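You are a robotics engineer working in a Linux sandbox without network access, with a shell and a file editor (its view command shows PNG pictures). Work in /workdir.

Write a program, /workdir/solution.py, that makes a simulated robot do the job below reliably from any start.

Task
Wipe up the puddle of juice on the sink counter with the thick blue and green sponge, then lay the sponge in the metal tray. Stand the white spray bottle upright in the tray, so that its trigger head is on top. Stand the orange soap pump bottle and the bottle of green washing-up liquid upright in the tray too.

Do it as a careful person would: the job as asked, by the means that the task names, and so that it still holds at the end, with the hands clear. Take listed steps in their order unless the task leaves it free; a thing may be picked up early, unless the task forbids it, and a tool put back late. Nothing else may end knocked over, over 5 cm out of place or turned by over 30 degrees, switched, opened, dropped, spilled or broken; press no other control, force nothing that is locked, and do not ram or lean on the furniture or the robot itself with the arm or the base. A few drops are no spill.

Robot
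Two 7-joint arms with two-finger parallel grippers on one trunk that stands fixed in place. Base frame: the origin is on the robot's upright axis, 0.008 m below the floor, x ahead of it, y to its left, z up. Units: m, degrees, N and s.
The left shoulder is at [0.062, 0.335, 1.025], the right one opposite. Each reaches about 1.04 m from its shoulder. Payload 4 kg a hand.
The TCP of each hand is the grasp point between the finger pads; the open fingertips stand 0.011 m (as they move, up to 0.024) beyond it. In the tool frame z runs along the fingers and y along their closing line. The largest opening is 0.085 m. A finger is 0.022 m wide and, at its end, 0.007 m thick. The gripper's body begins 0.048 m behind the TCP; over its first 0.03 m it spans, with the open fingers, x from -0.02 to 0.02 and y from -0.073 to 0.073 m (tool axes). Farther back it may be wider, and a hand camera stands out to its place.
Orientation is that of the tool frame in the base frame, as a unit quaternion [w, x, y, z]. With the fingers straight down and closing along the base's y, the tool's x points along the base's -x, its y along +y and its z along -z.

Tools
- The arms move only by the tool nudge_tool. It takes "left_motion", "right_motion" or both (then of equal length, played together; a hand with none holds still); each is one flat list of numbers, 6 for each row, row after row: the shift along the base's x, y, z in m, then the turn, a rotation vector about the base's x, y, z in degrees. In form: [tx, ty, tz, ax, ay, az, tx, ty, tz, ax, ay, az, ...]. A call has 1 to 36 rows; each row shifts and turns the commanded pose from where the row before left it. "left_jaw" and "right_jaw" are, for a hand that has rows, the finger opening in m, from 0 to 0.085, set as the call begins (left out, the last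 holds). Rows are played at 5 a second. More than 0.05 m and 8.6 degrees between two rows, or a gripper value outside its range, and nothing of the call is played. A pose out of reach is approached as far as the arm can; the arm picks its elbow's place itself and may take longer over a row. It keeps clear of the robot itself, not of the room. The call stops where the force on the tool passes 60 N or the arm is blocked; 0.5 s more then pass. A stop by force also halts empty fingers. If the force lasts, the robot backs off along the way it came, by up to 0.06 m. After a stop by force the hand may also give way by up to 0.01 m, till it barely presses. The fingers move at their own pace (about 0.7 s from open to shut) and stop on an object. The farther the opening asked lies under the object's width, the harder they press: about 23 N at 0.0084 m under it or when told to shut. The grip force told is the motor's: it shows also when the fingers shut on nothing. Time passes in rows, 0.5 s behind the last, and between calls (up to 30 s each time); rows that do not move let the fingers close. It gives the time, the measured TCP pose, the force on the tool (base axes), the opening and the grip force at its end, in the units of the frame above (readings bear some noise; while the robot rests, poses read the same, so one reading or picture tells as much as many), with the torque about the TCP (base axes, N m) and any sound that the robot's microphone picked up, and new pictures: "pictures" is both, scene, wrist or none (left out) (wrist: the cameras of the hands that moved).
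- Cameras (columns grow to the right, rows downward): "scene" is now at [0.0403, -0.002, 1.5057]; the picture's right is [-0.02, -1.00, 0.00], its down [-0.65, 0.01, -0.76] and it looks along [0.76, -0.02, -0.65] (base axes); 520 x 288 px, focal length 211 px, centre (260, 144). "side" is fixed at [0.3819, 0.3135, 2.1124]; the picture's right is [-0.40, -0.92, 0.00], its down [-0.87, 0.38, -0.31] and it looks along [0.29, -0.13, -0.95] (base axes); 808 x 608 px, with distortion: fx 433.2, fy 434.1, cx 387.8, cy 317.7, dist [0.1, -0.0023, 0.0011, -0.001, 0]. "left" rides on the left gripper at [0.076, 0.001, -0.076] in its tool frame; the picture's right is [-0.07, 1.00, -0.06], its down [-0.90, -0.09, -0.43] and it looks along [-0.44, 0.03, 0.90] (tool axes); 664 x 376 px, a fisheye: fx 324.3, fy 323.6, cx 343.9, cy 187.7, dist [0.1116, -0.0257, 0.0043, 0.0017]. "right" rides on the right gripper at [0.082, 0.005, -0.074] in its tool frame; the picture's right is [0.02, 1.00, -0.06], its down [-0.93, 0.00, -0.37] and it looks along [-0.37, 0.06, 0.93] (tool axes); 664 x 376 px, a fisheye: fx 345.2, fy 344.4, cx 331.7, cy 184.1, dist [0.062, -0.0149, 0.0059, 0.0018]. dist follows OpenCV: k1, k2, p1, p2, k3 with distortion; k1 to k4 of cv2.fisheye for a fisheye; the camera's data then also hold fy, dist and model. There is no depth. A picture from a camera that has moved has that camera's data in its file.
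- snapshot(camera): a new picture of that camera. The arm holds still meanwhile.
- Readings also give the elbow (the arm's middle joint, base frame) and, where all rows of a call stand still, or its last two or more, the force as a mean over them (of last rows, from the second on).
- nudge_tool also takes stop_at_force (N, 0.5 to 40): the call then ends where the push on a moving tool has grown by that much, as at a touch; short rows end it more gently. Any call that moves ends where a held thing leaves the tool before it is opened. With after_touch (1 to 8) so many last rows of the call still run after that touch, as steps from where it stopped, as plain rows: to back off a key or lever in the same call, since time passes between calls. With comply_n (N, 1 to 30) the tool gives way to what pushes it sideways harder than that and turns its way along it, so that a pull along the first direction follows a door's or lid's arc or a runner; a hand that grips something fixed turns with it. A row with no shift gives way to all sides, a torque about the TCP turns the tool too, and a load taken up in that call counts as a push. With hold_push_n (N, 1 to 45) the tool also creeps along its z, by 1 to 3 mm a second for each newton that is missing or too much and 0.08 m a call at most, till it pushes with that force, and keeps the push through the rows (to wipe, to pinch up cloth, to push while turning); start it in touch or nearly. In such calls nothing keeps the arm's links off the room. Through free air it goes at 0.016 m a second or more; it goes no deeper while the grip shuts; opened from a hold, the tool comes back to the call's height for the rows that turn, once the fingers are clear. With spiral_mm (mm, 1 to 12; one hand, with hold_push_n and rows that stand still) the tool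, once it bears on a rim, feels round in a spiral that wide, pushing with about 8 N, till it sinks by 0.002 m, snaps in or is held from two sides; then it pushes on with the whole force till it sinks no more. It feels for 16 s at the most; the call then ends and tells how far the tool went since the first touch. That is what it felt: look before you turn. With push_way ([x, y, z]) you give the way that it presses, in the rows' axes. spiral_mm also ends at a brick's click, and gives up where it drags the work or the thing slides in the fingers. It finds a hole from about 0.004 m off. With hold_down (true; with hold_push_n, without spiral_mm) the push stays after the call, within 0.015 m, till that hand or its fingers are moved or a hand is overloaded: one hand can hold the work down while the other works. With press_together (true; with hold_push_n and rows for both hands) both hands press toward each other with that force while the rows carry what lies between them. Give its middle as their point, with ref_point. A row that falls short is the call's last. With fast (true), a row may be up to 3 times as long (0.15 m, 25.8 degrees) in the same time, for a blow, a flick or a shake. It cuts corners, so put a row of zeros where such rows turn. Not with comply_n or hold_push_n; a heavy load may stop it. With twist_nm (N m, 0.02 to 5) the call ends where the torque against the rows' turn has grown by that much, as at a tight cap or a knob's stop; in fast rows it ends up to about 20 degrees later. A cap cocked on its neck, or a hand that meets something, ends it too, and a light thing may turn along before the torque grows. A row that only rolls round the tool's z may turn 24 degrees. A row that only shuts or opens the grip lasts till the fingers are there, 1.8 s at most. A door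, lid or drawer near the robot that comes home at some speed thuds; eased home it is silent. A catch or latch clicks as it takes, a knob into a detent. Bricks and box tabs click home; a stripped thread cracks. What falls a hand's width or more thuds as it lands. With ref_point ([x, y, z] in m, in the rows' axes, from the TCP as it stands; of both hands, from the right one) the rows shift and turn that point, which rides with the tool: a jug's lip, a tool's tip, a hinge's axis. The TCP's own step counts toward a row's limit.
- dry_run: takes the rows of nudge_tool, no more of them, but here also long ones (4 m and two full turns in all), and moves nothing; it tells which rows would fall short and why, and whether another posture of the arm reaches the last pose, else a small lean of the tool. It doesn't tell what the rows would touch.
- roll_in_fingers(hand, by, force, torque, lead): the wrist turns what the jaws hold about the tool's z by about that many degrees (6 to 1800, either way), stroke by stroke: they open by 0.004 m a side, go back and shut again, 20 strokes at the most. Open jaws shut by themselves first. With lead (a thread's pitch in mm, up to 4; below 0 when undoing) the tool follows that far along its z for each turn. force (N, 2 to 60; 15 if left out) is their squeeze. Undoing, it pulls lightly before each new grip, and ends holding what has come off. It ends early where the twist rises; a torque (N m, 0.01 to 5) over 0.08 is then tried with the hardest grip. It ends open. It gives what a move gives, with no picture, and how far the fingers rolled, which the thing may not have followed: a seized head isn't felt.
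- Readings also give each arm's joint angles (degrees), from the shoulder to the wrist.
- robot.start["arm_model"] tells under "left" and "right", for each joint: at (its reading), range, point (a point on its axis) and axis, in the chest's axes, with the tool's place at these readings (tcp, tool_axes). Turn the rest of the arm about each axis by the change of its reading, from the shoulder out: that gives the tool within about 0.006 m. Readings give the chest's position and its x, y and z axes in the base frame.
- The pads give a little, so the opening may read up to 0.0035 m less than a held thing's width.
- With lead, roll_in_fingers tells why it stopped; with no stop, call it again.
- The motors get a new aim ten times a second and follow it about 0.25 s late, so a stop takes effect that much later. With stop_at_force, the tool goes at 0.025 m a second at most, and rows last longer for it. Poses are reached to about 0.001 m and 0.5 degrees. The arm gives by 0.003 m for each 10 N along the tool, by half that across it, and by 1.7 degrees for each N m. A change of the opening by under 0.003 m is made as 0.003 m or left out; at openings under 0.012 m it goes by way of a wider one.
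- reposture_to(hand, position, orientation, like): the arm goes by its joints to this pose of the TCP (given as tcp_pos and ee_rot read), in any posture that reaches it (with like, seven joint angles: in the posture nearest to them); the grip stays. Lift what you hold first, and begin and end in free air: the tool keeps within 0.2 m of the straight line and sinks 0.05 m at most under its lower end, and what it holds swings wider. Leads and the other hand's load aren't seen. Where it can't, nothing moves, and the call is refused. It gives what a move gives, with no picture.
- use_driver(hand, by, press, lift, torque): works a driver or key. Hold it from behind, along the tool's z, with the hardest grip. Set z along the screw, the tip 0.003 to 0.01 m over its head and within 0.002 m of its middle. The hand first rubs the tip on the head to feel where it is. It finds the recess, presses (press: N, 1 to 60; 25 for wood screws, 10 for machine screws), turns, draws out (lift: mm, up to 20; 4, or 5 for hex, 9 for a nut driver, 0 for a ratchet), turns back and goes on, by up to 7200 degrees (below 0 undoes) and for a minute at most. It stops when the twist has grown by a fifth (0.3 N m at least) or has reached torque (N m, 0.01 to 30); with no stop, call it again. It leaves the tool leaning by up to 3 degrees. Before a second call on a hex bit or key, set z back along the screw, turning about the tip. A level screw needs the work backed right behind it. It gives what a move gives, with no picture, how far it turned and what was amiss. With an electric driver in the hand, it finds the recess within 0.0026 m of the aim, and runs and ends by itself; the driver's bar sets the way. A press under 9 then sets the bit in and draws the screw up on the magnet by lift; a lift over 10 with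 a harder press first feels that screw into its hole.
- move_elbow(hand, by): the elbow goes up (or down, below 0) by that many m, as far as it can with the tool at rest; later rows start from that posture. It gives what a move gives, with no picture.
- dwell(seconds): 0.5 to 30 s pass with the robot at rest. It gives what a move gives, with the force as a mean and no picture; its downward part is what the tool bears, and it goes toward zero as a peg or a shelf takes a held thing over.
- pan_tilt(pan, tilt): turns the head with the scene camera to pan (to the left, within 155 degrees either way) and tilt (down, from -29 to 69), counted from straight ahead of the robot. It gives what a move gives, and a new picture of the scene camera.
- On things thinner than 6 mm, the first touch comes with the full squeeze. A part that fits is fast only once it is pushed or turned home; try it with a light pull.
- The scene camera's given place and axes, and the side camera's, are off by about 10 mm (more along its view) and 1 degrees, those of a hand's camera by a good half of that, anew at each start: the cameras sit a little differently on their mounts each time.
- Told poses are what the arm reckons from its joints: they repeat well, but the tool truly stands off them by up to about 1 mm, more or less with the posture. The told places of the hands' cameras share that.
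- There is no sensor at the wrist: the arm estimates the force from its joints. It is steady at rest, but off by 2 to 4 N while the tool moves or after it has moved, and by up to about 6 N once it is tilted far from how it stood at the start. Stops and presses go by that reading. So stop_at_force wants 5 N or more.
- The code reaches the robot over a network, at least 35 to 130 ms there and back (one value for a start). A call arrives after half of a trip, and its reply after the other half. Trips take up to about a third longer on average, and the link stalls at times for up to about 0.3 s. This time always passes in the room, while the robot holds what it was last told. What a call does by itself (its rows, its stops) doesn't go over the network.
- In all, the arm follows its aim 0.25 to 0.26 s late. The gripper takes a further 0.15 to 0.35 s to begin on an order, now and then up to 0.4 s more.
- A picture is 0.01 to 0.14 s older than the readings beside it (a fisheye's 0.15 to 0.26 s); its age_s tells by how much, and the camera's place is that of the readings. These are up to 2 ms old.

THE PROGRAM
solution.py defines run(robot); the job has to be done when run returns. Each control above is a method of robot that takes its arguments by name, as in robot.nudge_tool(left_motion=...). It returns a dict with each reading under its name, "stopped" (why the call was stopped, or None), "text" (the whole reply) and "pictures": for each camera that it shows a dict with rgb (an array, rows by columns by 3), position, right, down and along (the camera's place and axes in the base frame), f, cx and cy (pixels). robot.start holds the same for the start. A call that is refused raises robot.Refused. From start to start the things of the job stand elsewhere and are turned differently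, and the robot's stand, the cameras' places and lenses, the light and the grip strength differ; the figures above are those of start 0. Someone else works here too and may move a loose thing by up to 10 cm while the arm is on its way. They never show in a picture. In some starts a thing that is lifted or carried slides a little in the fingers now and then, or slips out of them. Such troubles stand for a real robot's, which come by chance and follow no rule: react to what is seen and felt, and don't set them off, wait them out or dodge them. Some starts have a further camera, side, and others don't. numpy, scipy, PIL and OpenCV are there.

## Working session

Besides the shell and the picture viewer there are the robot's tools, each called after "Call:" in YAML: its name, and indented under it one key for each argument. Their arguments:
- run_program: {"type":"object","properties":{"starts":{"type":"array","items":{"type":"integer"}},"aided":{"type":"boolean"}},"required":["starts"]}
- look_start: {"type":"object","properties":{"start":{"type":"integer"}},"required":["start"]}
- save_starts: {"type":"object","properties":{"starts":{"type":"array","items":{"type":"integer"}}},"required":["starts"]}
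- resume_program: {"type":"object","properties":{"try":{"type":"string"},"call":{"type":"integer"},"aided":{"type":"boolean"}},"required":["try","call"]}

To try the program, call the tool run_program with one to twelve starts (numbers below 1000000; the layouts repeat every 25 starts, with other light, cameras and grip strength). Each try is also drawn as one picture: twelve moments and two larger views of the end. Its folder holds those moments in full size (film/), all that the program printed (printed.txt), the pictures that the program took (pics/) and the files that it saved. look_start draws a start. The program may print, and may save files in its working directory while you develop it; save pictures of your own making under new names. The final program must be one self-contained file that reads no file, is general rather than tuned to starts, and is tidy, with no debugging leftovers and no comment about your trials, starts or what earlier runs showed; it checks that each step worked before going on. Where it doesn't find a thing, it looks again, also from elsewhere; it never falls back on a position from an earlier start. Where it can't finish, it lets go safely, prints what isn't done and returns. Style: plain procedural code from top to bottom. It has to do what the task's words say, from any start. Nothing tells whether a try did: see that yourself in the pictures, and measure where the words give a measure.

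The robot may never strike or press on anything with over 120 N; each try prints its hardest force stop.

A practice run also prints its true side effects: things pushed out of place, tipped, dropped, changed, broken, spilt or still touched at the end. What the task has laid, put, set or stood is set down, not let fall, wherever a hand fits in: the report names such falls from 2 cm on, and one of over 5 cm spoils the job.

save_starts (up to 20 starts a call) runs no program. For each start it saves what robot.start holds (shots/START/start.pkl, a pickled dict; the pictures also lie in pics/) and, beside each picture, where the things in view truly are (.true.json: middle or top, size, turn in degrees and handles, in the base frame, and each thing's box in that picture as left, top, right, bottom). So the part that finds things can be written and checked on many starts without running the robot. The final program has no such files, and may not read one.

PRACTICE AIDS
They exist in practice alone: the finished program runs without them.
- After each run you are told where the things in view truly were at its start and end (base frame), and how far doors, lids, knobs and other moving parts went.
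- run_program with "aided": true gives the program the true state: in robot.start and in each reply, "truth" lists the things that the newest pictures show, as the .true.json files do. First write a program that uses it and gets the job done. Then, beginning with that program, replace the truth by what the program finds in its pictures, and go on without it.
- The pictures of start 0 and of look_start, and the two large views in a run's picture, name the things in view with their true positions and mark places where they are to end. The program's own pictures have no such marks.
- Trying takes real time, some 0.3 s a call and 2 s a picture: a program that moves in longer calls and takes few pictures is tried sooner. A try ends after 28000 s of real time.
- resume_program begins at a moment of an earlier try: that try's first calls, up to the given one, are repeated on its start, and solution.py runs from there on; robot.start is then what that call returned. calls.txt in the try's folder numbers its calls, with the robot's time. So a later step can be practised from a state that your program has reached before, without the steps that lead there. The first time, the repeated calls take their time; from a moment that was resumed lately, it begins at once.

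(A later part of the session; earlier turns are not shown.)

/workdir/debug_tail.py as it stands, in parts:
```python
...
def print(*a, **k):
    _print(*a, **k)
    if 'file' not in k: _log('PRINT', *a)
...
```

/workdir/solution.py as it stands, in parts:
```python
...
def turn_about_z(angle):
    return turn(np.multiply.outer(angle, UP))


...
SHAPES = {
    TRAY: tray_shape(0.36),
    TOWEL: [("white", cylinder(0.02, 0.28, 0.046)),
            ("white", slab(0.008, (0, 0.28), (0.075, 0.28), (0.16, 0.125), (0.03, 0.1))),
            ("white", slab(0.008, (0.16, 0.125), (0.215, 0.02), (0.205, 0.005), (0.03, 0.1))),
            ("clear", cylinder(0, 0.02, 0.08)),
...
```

```bash
cd /workdir && cat src/40_things.py src/45_puddle.py
```

```text
# ---------------------------------------------------------------- finding the things

# The likeness from which on a thing counts as seen; they are looked for in this order.
LIKE = {SOAP: 0.45, SPRAY: 0.42, SPONGE: 0.6, LIQUID: 0.58, TRAY: 0.4, TOWEL: 0.3}


def paint(view, shape, place):
    """The window of the picture around a shape, the number of the part that shows in each of
    its pixels, and the pixels that a centimetre spans there. None if it is out of sight."""
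    points = transform(place, corners(shape))
    pixels, distances = project(view, points), length(points - view.pose[:3, 3])
    span = int(np.clip(0.01 * view.focal[0] / distances.mean(), 2, 12))
    low = np.maximum(pixels.min(0).astype(int) - span - 2, 0)
    high = np.minimum(pixels.max(0).astype(int) + span + 3, view.hidden.shape[::-1])
    if (high <= low).any():
        return None
    parts = np.zeros((high - low)[::-1], np.uint8)
    ends = np.cumsum([0] + [len(points) for _, points in shape])
    depths = np.add.reduceat(distances, ends[:-1]) / np.diff(ends)
    depths += [colour in ("clear", "plastic") for colour, _ in shape]
    for index in np.argsort(-depths):
        fill_hull(parts, pixels[ends[index]:ends[index + 1]] - low, int(index) + 1)
    return np.s_[low[1]:high[1], low[0]:high[0]], parts, span


def in_sight(world, view, names):
    """True where neither the robot nor one of these things is in the way."""
    shown = ~view.hidden
    for name in names:
        painted = paint(view, world.shapes[name], world.things[name])
        if painted:
            shown[painted[0]] &= cv2.dilate(painted[1], np.ones((3, 3), np.uint8)) == 0
    return shown


def evidence(world, name, view, place=None):
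    """For each colour of a thing, how much each pixel speaks for (+1) or against (-1) it.
    Pixels say nothing where the robot or a nearer thing is in the way."""
    limit = np.inf if place is None or name == TRAY else length((place - view.pose)[:2, 3]) + 0.02
    shown = in_sight(world, view, [other for other, at in world.things.items()
                                   if other not in (name, TRAY) and length((at - view.pose)[:2, 3]) < limit])
    return view, {colour: np.float32((2 * view.colours[colour] - 1) * shown) for colour, _ in world.shapes[name]}, shown


def agreement(evidences, shape, place):
    """The sum of the evidence over the pixels that a shape would cover."""
    total = 0
    for view, gains, _ in evidences:
        painted = paint(view, shape, place)
        for number, (colour, _) in enumerate(shape if painted else [], 1):
            total += gains[colour][painted[0]][painted[1] == number].sum()
    return total


def colour_sums(view, shown, shape, place, colour):
    """The amount of a colour and the area, in square centimetres, where a shape would show that
    colour; then the same for a band around it."""
    painted = paint(view, shape, place)
    if not painted:
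        return np.zeros((2, 2))
    window, parts, span = painted
    inside = np.array([False] + [own.endswith(colour) for own, _ in shape])[parts]
    around = cv2.dilate(np.uint8(inside), np.ones((2 * span + 1,) * 2, np.uint8)) > parts
    patches = [view.colours[colour][window][patch & shown[window]] for patch in (inside, around)]
    return np.array([(patch.sum(), len(patch)) for patch in patches]) / span ** 2


def likeness(evidences, shape, place):
    """Near 1 where the pictures show the shape's colours inside its outline and not around it."""
    contrasts = []
    for colour in {colour.split()[-1] for colour, _ in shape} - {"clear", "plastic", "cap", "foam"}:
        amounts, areas = sum(colour_sums(view, shown, shape, place, colour) for view, _, shown in evidences).T
        contrasts.append(amounts / (areas + 2) @ (1, -0.7))
    return np.mean(contrasts)


def sightings(evidences, shape, place):
    """In how many of the pictures a shape would show; a part of it counts as a part."""
    points = transform(place, corners(shape))
    return sum(sample(np.float32(shown), project(view, points)).mean() for view, _, shown in evidences)


def resting_poses(world, name, upset):
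    """The ways in which a thing can rest on the counter at the origin, before any turn about z."""
    spins = [(0, 0, 0)]
    if upset and name not in (TRAY, TOWEL):
        spins += [(90, 0, 0), (180 if name == SPONGE else -90, 0, 0)]
    shape = world.shapes[name]
    return [pose((*-(axes @ shape[0][1].mean(0))[:2], -(corners(shape) @ axes[2]).min()), axes) for axes in turn(spins)]


def rough_places(world, name, views, spots, rest):
    """The few spots and turns at which sample points of the shape best meet their colours."""
    turns = np.arange(0, 180 if name == TRAY else 360, 20)
    scores = np.zeros((len(turns), len(spots)))
    for view in views:
        shown = evidence(world, name, view)[2]
        for colour, points in world.shapes[name]:
            middle = points.mean(0)
            probes = [(middle, 1)]
            if name == TRAY:
                probes = [(middle + scale * (point - middle), weight) for point in points[1:12:3]
                          for scale, weight in ((0.4, 1), (0.85, 1), (1.2, -1))]
            for probe, weight in probes if colour != "clear" else []:
                offsets = turn_about_z(turns) @ transform(rest, [probe])[0]
                pixels = project(view, spots + offsets[:, None])
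                scores += weight * sample(np.float32((view.colours[colour] - 0.25) * shown), pixels)
    found = []
    for _ in range(8):
        row, column = np.unravel_index(np.argmax(scores), scores.shape)
        found.append([*spots[column, :2], turns[row]])
        scores[:, length(spots - spots[column]) < 0.05] = -np.inf
    return found


def find(world, name, views, around=None, upset=False):
    """The resting pose of a thing that fits the pictures best, and its likeness."""
    spots = counter_spots(world, 0.012, 0.04).reshape(-1, 3)
    if around is not None:
        spots = spots[length((spots - around)[:, :2]) < (0.35 if upset else 0.16)]
    shape, candidates = world.shapes[name], []

    def placed(values, rest):
        spot = np.array([*values[:2], world.height])
        raised = name != TRAY and TRAY in world.things and depth_in_tray(world, spot) > 0
        return pose(spot + raised * TRAY_FLOOR * UP, turn_about_z(values[2])) @ rest

    def settle(values, rest, strides, rounds):
        seen = [evidence(world, name, view, placed(values, rest)) for view in views]
        values, score = climb(lambda guess: agreement(seen, shape, placed(guess, rest)), values, strides, rounds)
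        place = placed(values, rest)
        in_view = ramp(sightings(seen, shape, place), 0, 0.5 * len(views))
        return SimpleNamespace(values=values, rest=rest, score=score, likeness=in_view * likeness(seen, shape, place))

    for rest in resting_poses(world, name, upset):
        for values in rough_places(world, name, views, spots, rest):
            candidates.append(settle(values, rest, (0.01, 0.01, 20), 1))
    best = max(candidates, key=lambda fit: fit.likeness)
    best = max((settle(best.values + (0, 0, spin), best.rest, (0.006, 0.006, 20), 2) for spin in (0, 90, 180, 270)),
               key=lambda fit: fit.score)
    best = settle(best.values, best.rest, (0.002, 0.002, 4), 3)
    return placed(best.values, best.rest), best.likeness


def depth_in_tray(world, points):
    """How far points lie inside the tray's rim, seen from above."""
    local = (points - world.things[TRAY][:3, 3]) @ world.things[TRAY][:3, :2]
    return (corners(world.shapes[TRAY]).max(0)[:2] - abs(local)).min(-1)


def fit_tray_size(world, views):
    """Refines the tray's pose together with its size."""
    place = world.things[TRAY]
    seen = [evidence(world, TRAY, view) for view in views]

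    def moved(values):
        return place @ pose((*values[:2], 0), turn_about_z(values[2]))

    best, _ = climb(lambda values: agreement(seen, tray_shape(values[3]), moved(values)),
                    (0, 0, 0, 0.36), (0.004, 0.004, 2, 0.01), 4)
    world.things[TRAY], world.shapes[TRAY] = moved(best), tray_shape(best[3])


def search(world, name, views, around=None):
    """Looks for a thing, standing or else lying, and notes its pose. Tells whether it was found."""
    place, quality = find(world, name, views, around)
    if quality < LIKE[name] + 0.15:
        place, quality = find(world, name, views, around, upset=True)
    if quality < LIKE[name]:
        return False
    new, world.things[name] = name not in world.things, place
    if new and name == TRAY:
        fit_tray_size(world, views)
    return True


def relocate(world, name, views):
    """Follows a thing that was seen before. Tells whether these pictures show it."""
    place, shape = world.things[name], world.shapes[name]
    views = [view for view in views if name != TRAY or view.pose[2, 3] > world.height + 0.45]
    seen = [evidence(world, name, view, place) for view in views]
    if sightings(seen, shape, place) < 0.6:
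        return False

    def moved(values):
        return pose(place[:3, 3] + (*values[:2], 0), turn_about_z(values[2]) @ place[:3, :3])

    best, _ = climb(lambda values: agreement(seen, shape, moved(values)), (0, 0, 0), (0.004, 0.004, 6), 4)
    if length(best[:2]) > 0.015 or likeness(seen, shape, moved(best)) < 0.75 * LIKE[name]:
        return search(world, name, views, place[:3, 3])
    world.things[name] = moved(best)
    return True


def locate_in_hand(world, hold, views):
    """The pose of the held thing, which may have slid down or swung between the fingers.
    Each change has to earn its price in evidence."""
    tool, before = tool_pose(world.reading, hold.hand), world.things[hold.name]
    if hold.name == SOAP and world.reading[hold.hand + "_width"] < STEM_GRIP:
        # Shut on the pump's stem, the fingers fill the gap under its head and so lie square to it.
        axes = tool_axes(heading_of(hold.grip[:3, 2]), 0) @ turn_about_z(180 * (hold.grip[2, 0] < 0))
        return tool @ np.linalg.inv(backed(pose(0.15 * UP, axes), 0.004))
    shape = [(colour.split()[-1], points) for colour, points in world.shapes[hold.name]]
    seen = [evidence(world, hold.name, view, before) for view in views]
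    weights = [length(transform(before, corners(shape)) - view.pose[:3, 3]).min() ** 1.5 for view in views]
    for view, gains, shown in seen:
        for colour in gains:  # evidence counts from midway between the thing and its background
            amounts, areas = colour_sums(view, shown, shape, before, colour).T
            gains[colour] -= np.clip(np.mean((2 * amounts - areas) / (areas + 0.5)), -0.8, 0.8) * shown

    def moved(values):
        sway, spin, lean = values[3:]
        tipping = turn((0, sway, 0) + lean * np.cross((0, 1, 0), hold.grip[2, :3]))
        return tool @ pose(values[:3], tipping) @ np.linalg.inv(hold.grip) @ pose(axes=turn_about_z(spin))

    def score(values):
        total = np.dot([agreement([one], shape, moved(values)) for one in seen], weights)
        price = abs(values) @ (1, 5, 1, 0.006, 0.0005, 0.007) + 20 * max(tool[2, :3] @ values[:3], 0)
        return total - abs(total) * price

    start = max((np.r_[-slide * tool[2, :3], 0, 0, 0] for slide in np.arange(0, 0.05, 0.004)), key=score)
    return moved(climb(score, start, (0.006, 0.002, 0.006, 4, 8, 4), 4)[0])


# ---------------------------------------------------------------- finding the puddle

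def bare_counter(world, views, points):
    """A top view of a 2 mm grid on the counter, without the robot and the things. Juice absorbs
    green light, so it gives the slopes of green and of green over red, and the bends of green."""
    derivatives = weights = 0
    for view in views:
        shown = in_sight(world, view, world.things)
        shown &= cv2.blur(view.colours["warm"] + view.colours["blue"], (5, 5)) > 0.5
        pixels = project(view, points)
        weight = cv2.erode(np.float32(sample(np.float32(shown), pixels) > 0.99), np.ones((9, 9), np.uint8))
        weight *= (view.focal[0] / 300 / length(points - view.pose[:3, 3])) ** 2
        red, green, _ = np.moveaxis(np.log(sample(np.float32(view.rgb), pixels) + 20), -1, 0)
        layers = [(green, (1, 0)), (green, (0, 1)), (green - red, (1, 0)), (green - red, (0, 1)),
                  (green, (2, 0)), (green, (1, 1)), (green, (0, 2))]
        derivatives = derivatives + weight * [ndimage.gaussian_filter(layer, 1.4, order) for layer, order in layers]
        weights = weights + weight
    return np.split(derivatives / (weights + 1e-9), [2, 4])


def redness(world, views, outline):
    """For the visible points inside an outline, how much redder they are than the tile around."""
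    middle = outline.mean(0)
    scales = np.r_[np.sqrt(np.linspace(0.02, 0.9, 12)), 1.4, 1.5, 1.6]
    points = middle + scales[:, None, None] * (outline - middle)
    total = weights = 0
    for view in views:
        pixels = project(view, points)
        shown = cv2.erode(np.float32(in_sight(world, view, world.things)), np.ones((5, 5), np.uint8))
        shown = (sample(shown, pixels) > 0.99) & (sample(view.colours["warm"], pixels) > 0.5)
        red = sample(chroma(view), pixels)[..., 0]
        if shown[12:].sum() > 20:
            weight = shown[:12] * view.focal[0] / length(middle - view.pose[:3, 3])
            total, weights = total + weight * (red[:12] - np.median(red[12:][shown[12:]])), weights + weight
    return np.extract(weights, total / np.maximum(weights, 1))


def find_puddle(world, views, least):
    """The oval on the tiles along which a sharp, dark rim is most distinct, and the juice's tint.
    None if it is less distinct than asked."""
    points = counter_spots(world, 0.002)
    slopes, tints, bends = (part / (ndimage.uniform_filter(np.linalg.norm(part, axis=0), 15) + 0.002)
                            for part in bare_counter(world, views, points))
    normals = direction(np.arange(0, 360, 10))[:, :2]

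    def along(factors, layers):
        return np.float32(np.clip(np.tensordot(factors, layers, 1), -1, 1))

    rims = [along([x * x, 2 * x * y, y * y], bends) + along([x, y], tints)
            + np.roll(along([x, y], slopes), (-round(1.5 * x), -round(1.5 * y)), (0, 1)) / 2 for x, y in normals]
    outline, best = None, least
    for radius, heading in grid(np.arange(13, 27, 1.5), np.arange(0, 180, 30)):
        oval = turn_about_z(heading)[:2, :2] * (radius * 1.15, radius / 1.15)
        offsets = np.int32(np.round(normals @ oval / length(normals @ oval)[:, None] @ oval.T))
        arcs = np.array([np.roll(rim, -offset, (0, 1)) for rim, offset in zip(rims, offsets)])
        arcs = arcs.reshape((9, -1) + arcs.shape[1:]).mean(1) / 2.5
        scores = (arcs.mean(0) - 0.5 * arcs.std(0)) * np.sqrt(radius / 20)
        if scores.max() > best:
            middle = np.unravel_index(np.argmax(scores), scores.shape)
            outline, best = points[tuple(np.clip(middle + offsets, 0, np.array(scores.shape) - 1).T)], scores.max()
    if outline is None:
        return None
    tint = np.median(np.r_[redness(world, views, outline), 0])
    return SimpleNamespace(outline=outline, tint=tint, passes=0, gone=False)


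def juice_left(world, views):
    """Whether the puddle's tint or its rim still shows."""
    puddle, rim = world.puddle, find_puddle(world, views, 0.42)
    stained = redness(world, views, puddle.outline) > max(0.6 * puddle.tint, 0.04)
    return (stained.sum() >= 0.02 * len(stained)
            or rim is not None and length((rim.outline - puddle.outline).mean(0)) < 0.04)
```

Call:
run_program:
  starts: [95,96,97,98,99,127,130,136,140,143,735209,481713]

```text
start 95: the program ran to its end; ended at 286 s after 232 calls; force stops 0; side effects: none; picture: runs/073_start95/film.png
truly, at the start (base frame, m): sponge middle [0.547, 0.486, 0.943]; baking tray middle [0.683, -0.097, 0.939], turned 123.0 degrees; spray bottle middle [0.488, -0.573, 1.062], turned -58.0 degrees; hand soap bottle middle [0.983, -0.106, 0.996], turned 145.0 degrees; washing-up liquid bottle middle [0.794, 0.379, 1.028], turned -89.0 degrees; spray bottle trigger middle [0.468, -0.542, 1.152], turned to -0.0 degrees (shut 0.0, open 20.0)
truly, at the end (base frame, m): sponge middle [0.577, -0.047, 0.947]; baking tray middle [0.683, -0.097, 0.939], turned 123.0 degrees; spray bottle middle [0.682, -0.212, 1.066], turned -16.0 degrees; hand soap bottle middle [0.802, -0.14, 1.0], turned 103.0 degrees; washing-up liquid bottle middle [0.664, 0.033, 1.032], turned -105.0 degrees
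truly, parts that move: spray bottle trigger turns from 0 (shut) to 20 (open) degrees: -0 at the start, -0 to -0 on the way, -0 at the end; hand soap pump slides from 0 (shut) to 12 (open) mm: -0 at the start, -0 to -0 on the way, -0 at the end; hanging paper towel turns from 0 (shut) to 50 (open) degrees: -0 at the start, -0 to -0 on the way, -0 at the end
Done.

start 96: the program ran to its end; ended at 253 s after 214 calls; force stops 0; side effects: none; picture: runs/073_start96/film.png
truly, at the start (base frame, m): sponge middle [0.518, 0.406, 0.93]; baking tray middle [0.696, 0.098, 0.926], turned 175.0 degrees; spray bottle middle [0.607, -0.636, 1.048], turned -139.0 degrees; hand soap bottle middle [0.909, -0.182, 0.982], turned -55.0 degrees; washing-up liquid bottle middle [0.832, 0.312, 1.015], turned -109.0 degrees
truly, at the end (base frame, m): sponge middle [0.583, 0.167, 0.934]; baking tray middle [0.696, 0.098, 0.926], turned 175.0 degrees; spray bottle middle [0.568, 0.038, 1.052], turned -51.0 degrees; hand soap bottle middle [0.82, -0.002, 0.986], turned -33.0 degrees; washing-up liquid bottle middle [0.826, 0.151, 1.019], turned -115.0 degrees
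truly, parts that move: spray bottle trigger turns from 0 (shut) to 20 (open) degrees: -0 at the start, -0 to -0 on the way, -0 at the end; hanging paper towel turns from 0 (shut) to 50 (open) degrees: -0 at the start, -0 to -0 on the way, -0 at the end; hand soap pump slides from 0 (shut) to 12 (open) mm: -0 at the start, -0 to -0 on the way, -0 at the end
Done.

start 97: the program ran to its end; ended at 292 s after 247 calls; force stops 0; side effects: none; picture: runs/073_start97/film.png
truly, at the start (base frame, m): sponge middle [0.787, 0.402, 0.932]; baking tray middle [0.591, 0.062, 0.928], turned 106.0 degrees; spray bottle middle [0.482, -0.611, 1.051], turned -101.0 degrees; hand soap bottle middle [0.849, 0.034, 0.985], turned 11.0 degrees; washing-up liquid bottle middle [0.97, 0.303, 1.017], turned 77.0 degrees
truly, at the end (base frame, m): sponge middle [0.516, 0.151, 0.937]; baking tray middle [0.591, 0.062, 0.928], turned 106.0 degrees; spray bottle middle [0.674, -0.044, 1.055], turned -2.0 degrees; hand soap bottle middle [0.625, 0.2, 0.989], turned -6.0 degrees; washing-up liquid bottle middle [0.543, -0.075, 1.022], turned 91.0 degrees
truly, parts that move: spray bottle trigger turns from 0 (shut) to 20 (open) degrees: -0 at the start, -0 to -0 on the way, -0 at the end; hand soap pump slides from 0 (shut) to 12 (open) mm: -0 at the start, -0 to -0 on the way, -0 at the end; hanging paper towel turns from 0 (shut) to 50 (open) degrees: -0 at the start, -0 to -0 on the way, -0 at the end
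Done.

start 98: the program ran to its end; ended at 248 s after 211 calls; force stops 0; side effects: none; picture: runs/073_start98/film.png
truly, at the start (base frame, m): sponge middle [0.697, 0.292, 0.942]; baking tray middle [0.592, -0.038, 0.938], turned 6.0 degrees; spray bottle middle [0.609, -0.395, 1.06], turned -139.0 degrees; hand soap bottle middle [0.833, -0.082, 0.994], turned 176.0 degrees; washing-up liquid bottle middle [0.956, 0.148, 1.027], turned 74.0 degrees; spray bottle trigger middle [0.637, -0.371, 1.15], turned to -0.0 degrees (shut 0.0, open 20.0)
truly, at the end (base frame, m): sponge middle [0.501, 0.001, 0.946]; baking tray middle [0.592, -0.038, 0.938], turned 6.0 degrees; spray bottle middle [0.504, -0.115, 1.065], turned -178.0 degrees; hand soap bottle middle [0.709, -0.107, 0.998], turned -163.0 degrees; washing-up liquid bottle middle [0.697, 0.022, 1.031], turned 67.0 degrees
truly, parts that move: spray bottle trigger turns from 0 (shut) to 20 (open) degrees: -0 at the start, -0 to -0 on the way, -0 at the end; hand soap pump slides from 0 (shut) to 12 (open) mm: -0 at the start, -0 to -0 on the way, -0 at the end; hanging paper towel turns from 0 (shut) to 50 (open) degrees: -0 at the start, -0 to -0 on the way, -0 at the end
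Done.

start 99: the program ran to its end; ended at 248 s after 207 calls; force stops 0; side effects: none; picture: runs/073_start99/film.png
truly, at the start (base frame, m): sponge middle [0.558, 0.284, 0.943]; baking tray middle [0.687, -0.169, 0.939], turned -146.0 degrees; spray bottle middle [0.507, -0.669, 1.061], turned 101.0 degrees; hand soap bottle middle [0.994, -0.015, 0.995], turned -13.0 degrees; washing-up liquid bottle middle [0.789, 0.244, 1.027], turned 55.0 degrees
truly, at the end (base frame, m): sponge middle [0.554, -0.182, 0.947]; baking tray middle [0.687, -0.169, 0.939], turned -146.0 degrees; spray bottle middle [0.636, -0.29, 1.066], turned -177.0 degrees; hand soap bottle middle [0.837, -0.152, 0.999], turned -71.0 degrees; washing-up liquid bottle middle [0.731, -0.037, 1.032], turned 46.0 degrees
truly, parts that move: spray bottle trigger turns from 0 (shut) to 20 (open) degrees: -0 at the start, -0 to -0 on the way, -0 at the end; hand soap pump slides from 0 (shut) to 12 (open) mm: -0 at the start, -0 to -0 on the way, -0 at the end; hanging paper towel turns from 0 (shut) to 50 (open) degrees: -0 at the start, -0 to -0 on the way, -0 at the end
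Trouble: the spray bottle has slid in the fingers
Done.

start 127: the program ran to its end; ended at 259 s after 214 calls; force stops 0; side effects: none; picture: runs/073_start127/film.png
truly, at the start (base frame, m): sponge middle [0.577, 0.483, 0.942]; baking tray middle [0.667, 0.1, 0.937], turned 178.0 degrees; spray bottle middle [0.508, -0.326, 1.06], turned -62.0 degrees; hand soap bottle middle [0.923, -0.185, 0.994], turned -112.0 degrees; washing-up liquid bottle middle [0.963, 0.101, 1.027], turned -149.0 degrees; spray bottle trigger middle [0.491, -0.293, 1.151], turned to -0.0 degrees (shut 0.0, open 20.0)
truly, at the end (base frame, m): sponge middle [0.564, 0.149, 0.945]; baking tray middle [0.667, 0.1, 0.937], turned 178.0 degrees; spray bottle middle [0.559, 0.024, 1.064], turned -20.0 degrees; hand soap bottle middle [0.788, 0.018, 0.998], turned -101.0 degrees; washing-up liquid bottle middle [0.775, 0.154, 1.031], turned -161.0 degrees
truly, parts that move: spray bottle trigger turns from 0 (shut) to 20 (open) degrees: -0 at the start, -0 to -0 on the way, -0 at the end; hand soap pump slides from 0 (shut) to 12 (open) mm: -0 at the start, -0 to -0 on the way, -0 at the end; hanging paper towel turns from 0 (shut) to 50 (open) degrees: -0 at the start, -0 to -0 on the way, -0 at the end
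Done.

start 130: the program ran to its end; ended at 258 s after 216 calls; force stops 0; side effects: none; picture: runs/073_start130/film.png
truly, at the start (base frame, m): sponge middle [0.627, 0.445, 0.929]; baking tray middle [0.691, -0.042, 0.926], turned -152.0 degrees; spray bottle middle [0.73, -0.549, 1.047], turned 166.0 degrees; hand soap bottle middle [0.986, 0.096, 0.981], turned 170.0 degrees; washing-up liquid bottle middle [0.814, 0.367, 1.014], turned -92.0 degrees
truly, at the end (base frame, m): sponge middle [0.549, -0.043, 0.934]; baking tray middle [0.691, -0.042, 0.926], turned -152.0 degrees; spray bottle middle [0.613, -0.169, 1.052], turned 162.0 degrees; hand soap bottle middle [0.854, -0.052, 0.986], turned 161.0 degrees; washing-up liquid bottle middle [0.756, 0.092, 1.019], turned -107.0 degrees
truly, parts that move: hand soap pump slides from 0 (shut) to 12 (open) mm: -0 at the start, -0 to -0 on the way, -0 at the end; spray bottle trigger turns from 0 (shut) to 20 (open) degrees: -0 at the start, -0 to -0 on the way, -0 at the end; hanging paper towel turns from 0 (shut) to 50 (open) degrees: -0 at the start, -0 to -0 on the way, -0 at the end
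Done.

start 136: the program ran to its end; ended at 310 s after 247 calls; force stops 0; side effects: none; picture: runs/073_start136/film.png
truly, at the start (base frame, m): sponge middle [0.763, -0.019, 0.932]; baking tray middle [0.514, -0.372, 0.929], turned -47.0 degrees; spray bottle middle [0.246, -0.663, 1.05], turned 154.0 degrees; hand soap bottle middle [0.641, -0.816, 0.984], turned -95.0 degrees; washing-up liquid bottle middle [0.845, -0.512, 1.017], turned -153.0 degrees; spray bottle trigger middle [0.279, -0.679, 1.141], turned to -0.0 degrees (shut 0.0, open 20.0)
truly, at the end (base frame, m): sponge middle [0.476, -0.248, 0.937]; baking tray middle [0.514, -0.372, 0.929], turned -47.0 degrees; spray bottle middle [0.383, -0.36, 1.056], turned 146.0 degrees; hand soap bottle middle [0.666, -0.412, 0.989], turned -32.0 degrees; washing-up liquid bottle middle [0.541, -0.531, 1.021], turned -132.0 degrees; spray bottle trigger middle [0.414, -0.38, 1.146], turned to -0.0 degrees (shut 0.0, open 20.0)
truly, parts that move: spray bottle trigger turns from 0 (shut) to 20 (open) degrees: -0 at the start, -0 to -0 on the way, -0 at the end; hanging paper towel turns from 0 (shut) to 50 (open) degrees: -0 at the start, -0 to -0 on the way, -0 at the end; hand soap pump slides from 0 (shut) to 12 (open) mm: -0 at the start, -0 to -0 on the way, -0 at the end
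Trouble: the right hand didn't get where it was sent
Done.

start 140: the program ran to its end; ended at 254 s after 212 calls; force stops 0; side effects: none; picture: runs/073_start140/film.png
truly, at the start (base frame, m): sponge middle [0.733, 0.344, 0.932]; baking tray middle [0.724, -0.095, 0.928], turned 99.0 degrees; spray bottle middle [0.62, -0.502, 1.051], turned 162.0 degrees; hand soap bottle middle [0.936, 0.129, 0.985], turned -3.0 degrees; washing-up liquid bottle middle [0.833, 0.24, 1.017], turned -1.0 degrees
truly, at the end (base frame, m): sponge middle [0.647, -0.017, 0.936]; baking tray middle [0.724, -0.095, 0.928], turned 99.0 degrees; spray bottle middle [0.796, -0.206, 1.055], turned 173.0 degrees; hand soap bottle middle [0.668, -0.241, 0.989], turned -23.0 degrees; washing-up liquid bottle middle [0.76, 0.032, 1.021], turned -34.0 degrees
truly, parts that move: spray bottle trigger turns from 0 (shut) to 20 (open) degrees: -0 at the start, -0 to -0 on the way, -0 at the end; hand soap pump slides from 0 (shut) to 12 (open) mm: -0 at the start, -0 to -0 on the way, -0 at the end; hanging paper towel turns from 0 (shut) to 50 (open) degrees: -0 at the start, -0 to -0 on the way, -0 at the end
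Done.

start 143: the program ran to its end; ended at 260 s after 221 calls; force stops 0; side effects: none; picture: runs/073_start143/film.png
truly, at the start (base frame, m): sponge middle [0.349, 0.735, 0.937]; baking tray middle [0.534, 0.382, 0.933], turned 133.0 degrees; spray bottle middle [0.815, 0.014, 1.055], turned 21.0 degrees; hand soap bottle middle [0.522, 0.67, 0.989], turned 13.0 degrees; washing-up liquid bottle middle [0.642, 0.788, 1.022], turned -9.0 degrees; hand soap pump middle [0.52, 0.665, 1.085], slid to -0.0 (shut 0.0, open 0.012); spray bottle trigger middle [0.781, 0.001, 1.146], turned to -0.0 degrees (shut 0.0, open 20.0)
truly, at the end (base frame, m): sponge middle [0.416, 0.412, 0.941]; baking tray middle [0.534, 0.382, 0.933], turned 133.0 degrees; spray bottle middle [0.57, 0.245, 1.059], turned 28.0 degrees; hand soap bottle middle [0.683, 0.34, 0.994], turned -37.0 degrees; washing-up liquid bottle middle [0.496, 0.52, 1.026], turned -82.0 degrees; washing-up liquid cap middle [0.496, 0.52, 1.119], turned -82.0 degrees
truly, parts that move: hand soap pump slides from 0 (shut) to 12 (open) mm: -0 at the start, -0 to -0 on the way, -0 at the end; spray bottle trigger turns from 0 (shut) to 20 (open) degrees: -0 at the start, -0 to -0 on the way, -0 at the end; hanging paper towel turns from 0 (shut) to 50 (open) degrees: -0 at the start, -0 to -0 on the way, -0 at the end
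Done.

start 735209: the program ran to its end; ended at 265 s after 219 calls; force stops 0; side effects: none; picture: runs/073_start735209/film.png
truly, at the start (base frame, m): sponge middle [0.758, 0.562, 0.936]; baking tray middle [0.622, -0.048, 0.933], turned 30.0 degrees; spray bottle middle [0.723, -0.358, 1.055], turned 84.0 degrees; hand soap bottle middle [0.951, -0.061, 0.989], turned -138.0 degrees; washing-up liquid bottle middle [0.797, 0.383, 1.022], turned -82.0 degrees
truly, at the end (base frame, m): sponge middle [0.493, -0.055, 0.941]; baking tray middle [0.622, -0.048, 0.933], turned 30.0 degrees; spray bottle middle [0.758, -0.032, 1.059], turned 119.0 degrees; hand soap bottle middle [0.545, -0.179, 0.994], turned -113.0 degrees; washing-up liquid bottle middle [0.685, 0.079, 1.026], turned -108.0 degrees
truly, parts that move: spray bottle trigger turns from 0 (shut) to 20 (open) degrees: -0 at the start, -0 to -0 on the way, -0 at the end; swivel spout turns from -74 (shut) to 0 (open) degrees: 0 at the start, 0 to 0 on the way, 0 at the end; hand soap pump slides from 0 (shut) to 12 (open) mm: -0 at the start, -0 to -0 on the way, -0 at the end; hanging paper towel turns from 0 (shut) to 50 (open) degrees: -0 at the start, -0 to -0 on the way, -0 at the end
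Done.

start 481713: the program ran to its end; ended at 275 s after 242 calls; force stops 0; side effects: none; picture: runs/073_start481713/film.png
truly, at the start (base frame, m): sponge middle [0.751, 0.532, 0.944]; baking tray middle [0.648, -0.133, 0.941], turned -175.0 degrees; spray bottle middle [0.67, -0.457, 1.063], turned -35.0 degrees; hand soap bottle middle [0.958, 0.265, 0.997], turned 144.0 degrees; washing-up liquid bottle middle [0.754, 0.389, 1.029], turned -27.0 degrees; spray bottle trigger middle [0.64, -0.436, 1.153], turned to -0.0 degrees (shut 0.0, open 20.0)
truly, at the end (base frame, m): sponge middle [0.531, -0.102, 0.949]; baking tray middle [0.648, -0.133, 0.941], turned -175.0 degrees; spray bottle middle [0.542, -0.217, 1.068], turned 2.0 degrees; hand soap bottle middle [0.782, -0.196, 1.001], turned 93.0 degrees; washing-up liquid bottle middle [0.751, -0.047, 1.034], turned -22.0 degrees; spray bottle trigger middle [0.506, -0.219, 1.158], turned to -0.0 degrees (shut 0.0, open 20.0)
truly, parts that move: spray bottle trigger turns from 0 (shut) to 20 (open) degrees: -0 at the start, -0 to -0 on the way, -0 at the end; hand soap pump slides from 0 (shut) to 12 (open) mm: -0 at the start, -0 to -0 on the way, -0 at the end; swivel spout turns from -74 (shut) to 0 (open) degrees: 0 at the start, 0 to 0 on the way, 0 at the end; hanging paper towel turns from 0 (shut) to 50 (open) degrees: -0 at the start, -0 to -0 on the way, -0 at the end
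Done.
```

```bash
cd /workdir && cat > chk73.py <<'E'
import numpy as np, solution as s
# start: tray (x, y, yaw), sponge (x, y, dz), then spray, soap, liquid (x, y, dz, yaw)
D = {
95: ((.683,-.097,123),(.577,-.047,4),(.682,-.212,4,-16),(.802,-.14,4,103),(.664,.033,4,-105)),
96: ((.696,.098,175),(.583,.167,4),(.568,.038,4,-51),(.82,-.002,4,-33),(.826,.151,4,-115)),
97: ((.591,.062,106),(.516,.151,5),(.674,-.044,4,-2),(.625,.2,4,-6),(.543,-.075,5,91)),
98: ((.592,-.038,6),(.501,.001,4),(.504,-.115,5,-178),(.709,-.107,4,-163),(.697,.022,4,67)),
99: ((.687,-.169,-146),(.554,-.182,4),(.636,-.29,5,-177),(.837,-.152,4,-71),(.731,-.037,5,46)),
127: ((.667,.1,178),(.564,.149,3),(.559,.024,4,-20),(.788,.018,4,-101),(.775,.154,4,-161)),
130: ((.691,-.042,-152),(.549,-.043,5),(.613,-.169,5,162),(.854,-.052,5,161),(.756,.092,5,-107)),
136: ((.514,-.372,-47),(.476,-.248,5),(.383,-.36,6,146),(.666,-.412,5,-32),(.541,-.531,4,-132)),
140: ((.724,-.095,99),(.647,-.017,4),(.796,-.206,4,173),(.668,-.241,4,-23),(.76,.032,4,-34)),
143: ((.534,.382,133),(.416,.412,4),(.57,.245,4,28),(.683,.34,5,-37),(.496,.52,4,-82)),
735209: ((.622,-.048,30),(.493,-.055,5),(.758,-.032,4,119),(.545,-.179,5,-113),(.685,.079,4,-108)),
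481713: ((.648,-.133,-175),(.531,-.102,5),(.542,-.217,5,2),(.782,-.196,4,93),(.751,-.047,5,-22))}
half = np.array([0.18, 0.13])
for k, (t, sp, *bs) in D.items():
    R = s.turn_about_z(t[2])[:2, :2]
    out = ['sponge middle %3.0f' % (1000 * (half - abs((np.array(sp[:2]) - t[:2]) @ R)).min())]
    for n, b in zip(s.BOTTLES, bs):
        p = (s.SHAPES[n][0][1] @ s.turn_about_z(b[3]).T)[:, :2] + b[:2]
        out.append('%s %3.0f' % (n[:5], 1000 * (half - abs((p - t[:2]) @ R)).min()))
    print(k, 'mm inside the rim:', *out, sep='  ')
E
python3 chk73.py; cat mba.py | head -30; python3 mba.py 073; ls v/mba*; cmp solution.py solution_final_v7.py && cmp solution.py runs/073_start95/solution.py && echo same
```

```text
95  mm inside the rim:  sponge middle  68  spray  27  soap   30  washi  28
96  mm inside the rim:  sponge middle  61  spray  16  soap   16  washi  26
97  mm inside the rim:  sponge middle  74  spray  24  soap   28  washi  20
98  mm inside the rim:  sponge middle  82  spray  33  soap   26  washi  40
99  mm inside the rim:  sponge middle  62  spray  22  soap   23  washi  19
127  mm inside the rim:  sponge middle  75  spray  19  soap   20  washi  34
130  mm inside the rim:  sponge middle  54  spray  10  soap   13  washi   8
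136  mm inside the rim:  sponge middle  63  spray  12  soap   15  washi  -1
140  mm inside the rim:  sponge middle  66  spray  26  soap   19  washi  27
143  mm inside the rim:  sponge middle  64  spray  13  soap   15  washi  16
735209  mm inside the rim:  sponge middle  65  spray  24  soap   18  washi  18
481713  mm inside the rim:  sponge middle  66  spray  15  soap   23  washi  24
import cv2,glob,numpy as np,sys
run=sys.argv[1]
tiles=[]
for d in sorted(glob.glob(f"runs/{run}_start*"),key=lambda d:int(d.split('start')[1])):
    fs=sorted(glob.glob(d+"/pics/*_left.png"))
    first=[f for f in fs if not f.split('/')[-1].startswith('000')][0]
    t=np.hstack([cv2.imread(first),cv2.imread(fs[-1])]);cv2.putText(t,d.split('start')[1],(5,25),0,0.9,(0,255,255),2)
    tiles.append(t)
for k in range((len(tiles)+3)//4):
    cv2.imwrite(f"v/mba_{k}.png",np.vstack(tiles[4*k:4*k+4]))
v/mba_0.png
v/mba_1.png
v/mba_2.png
same
```

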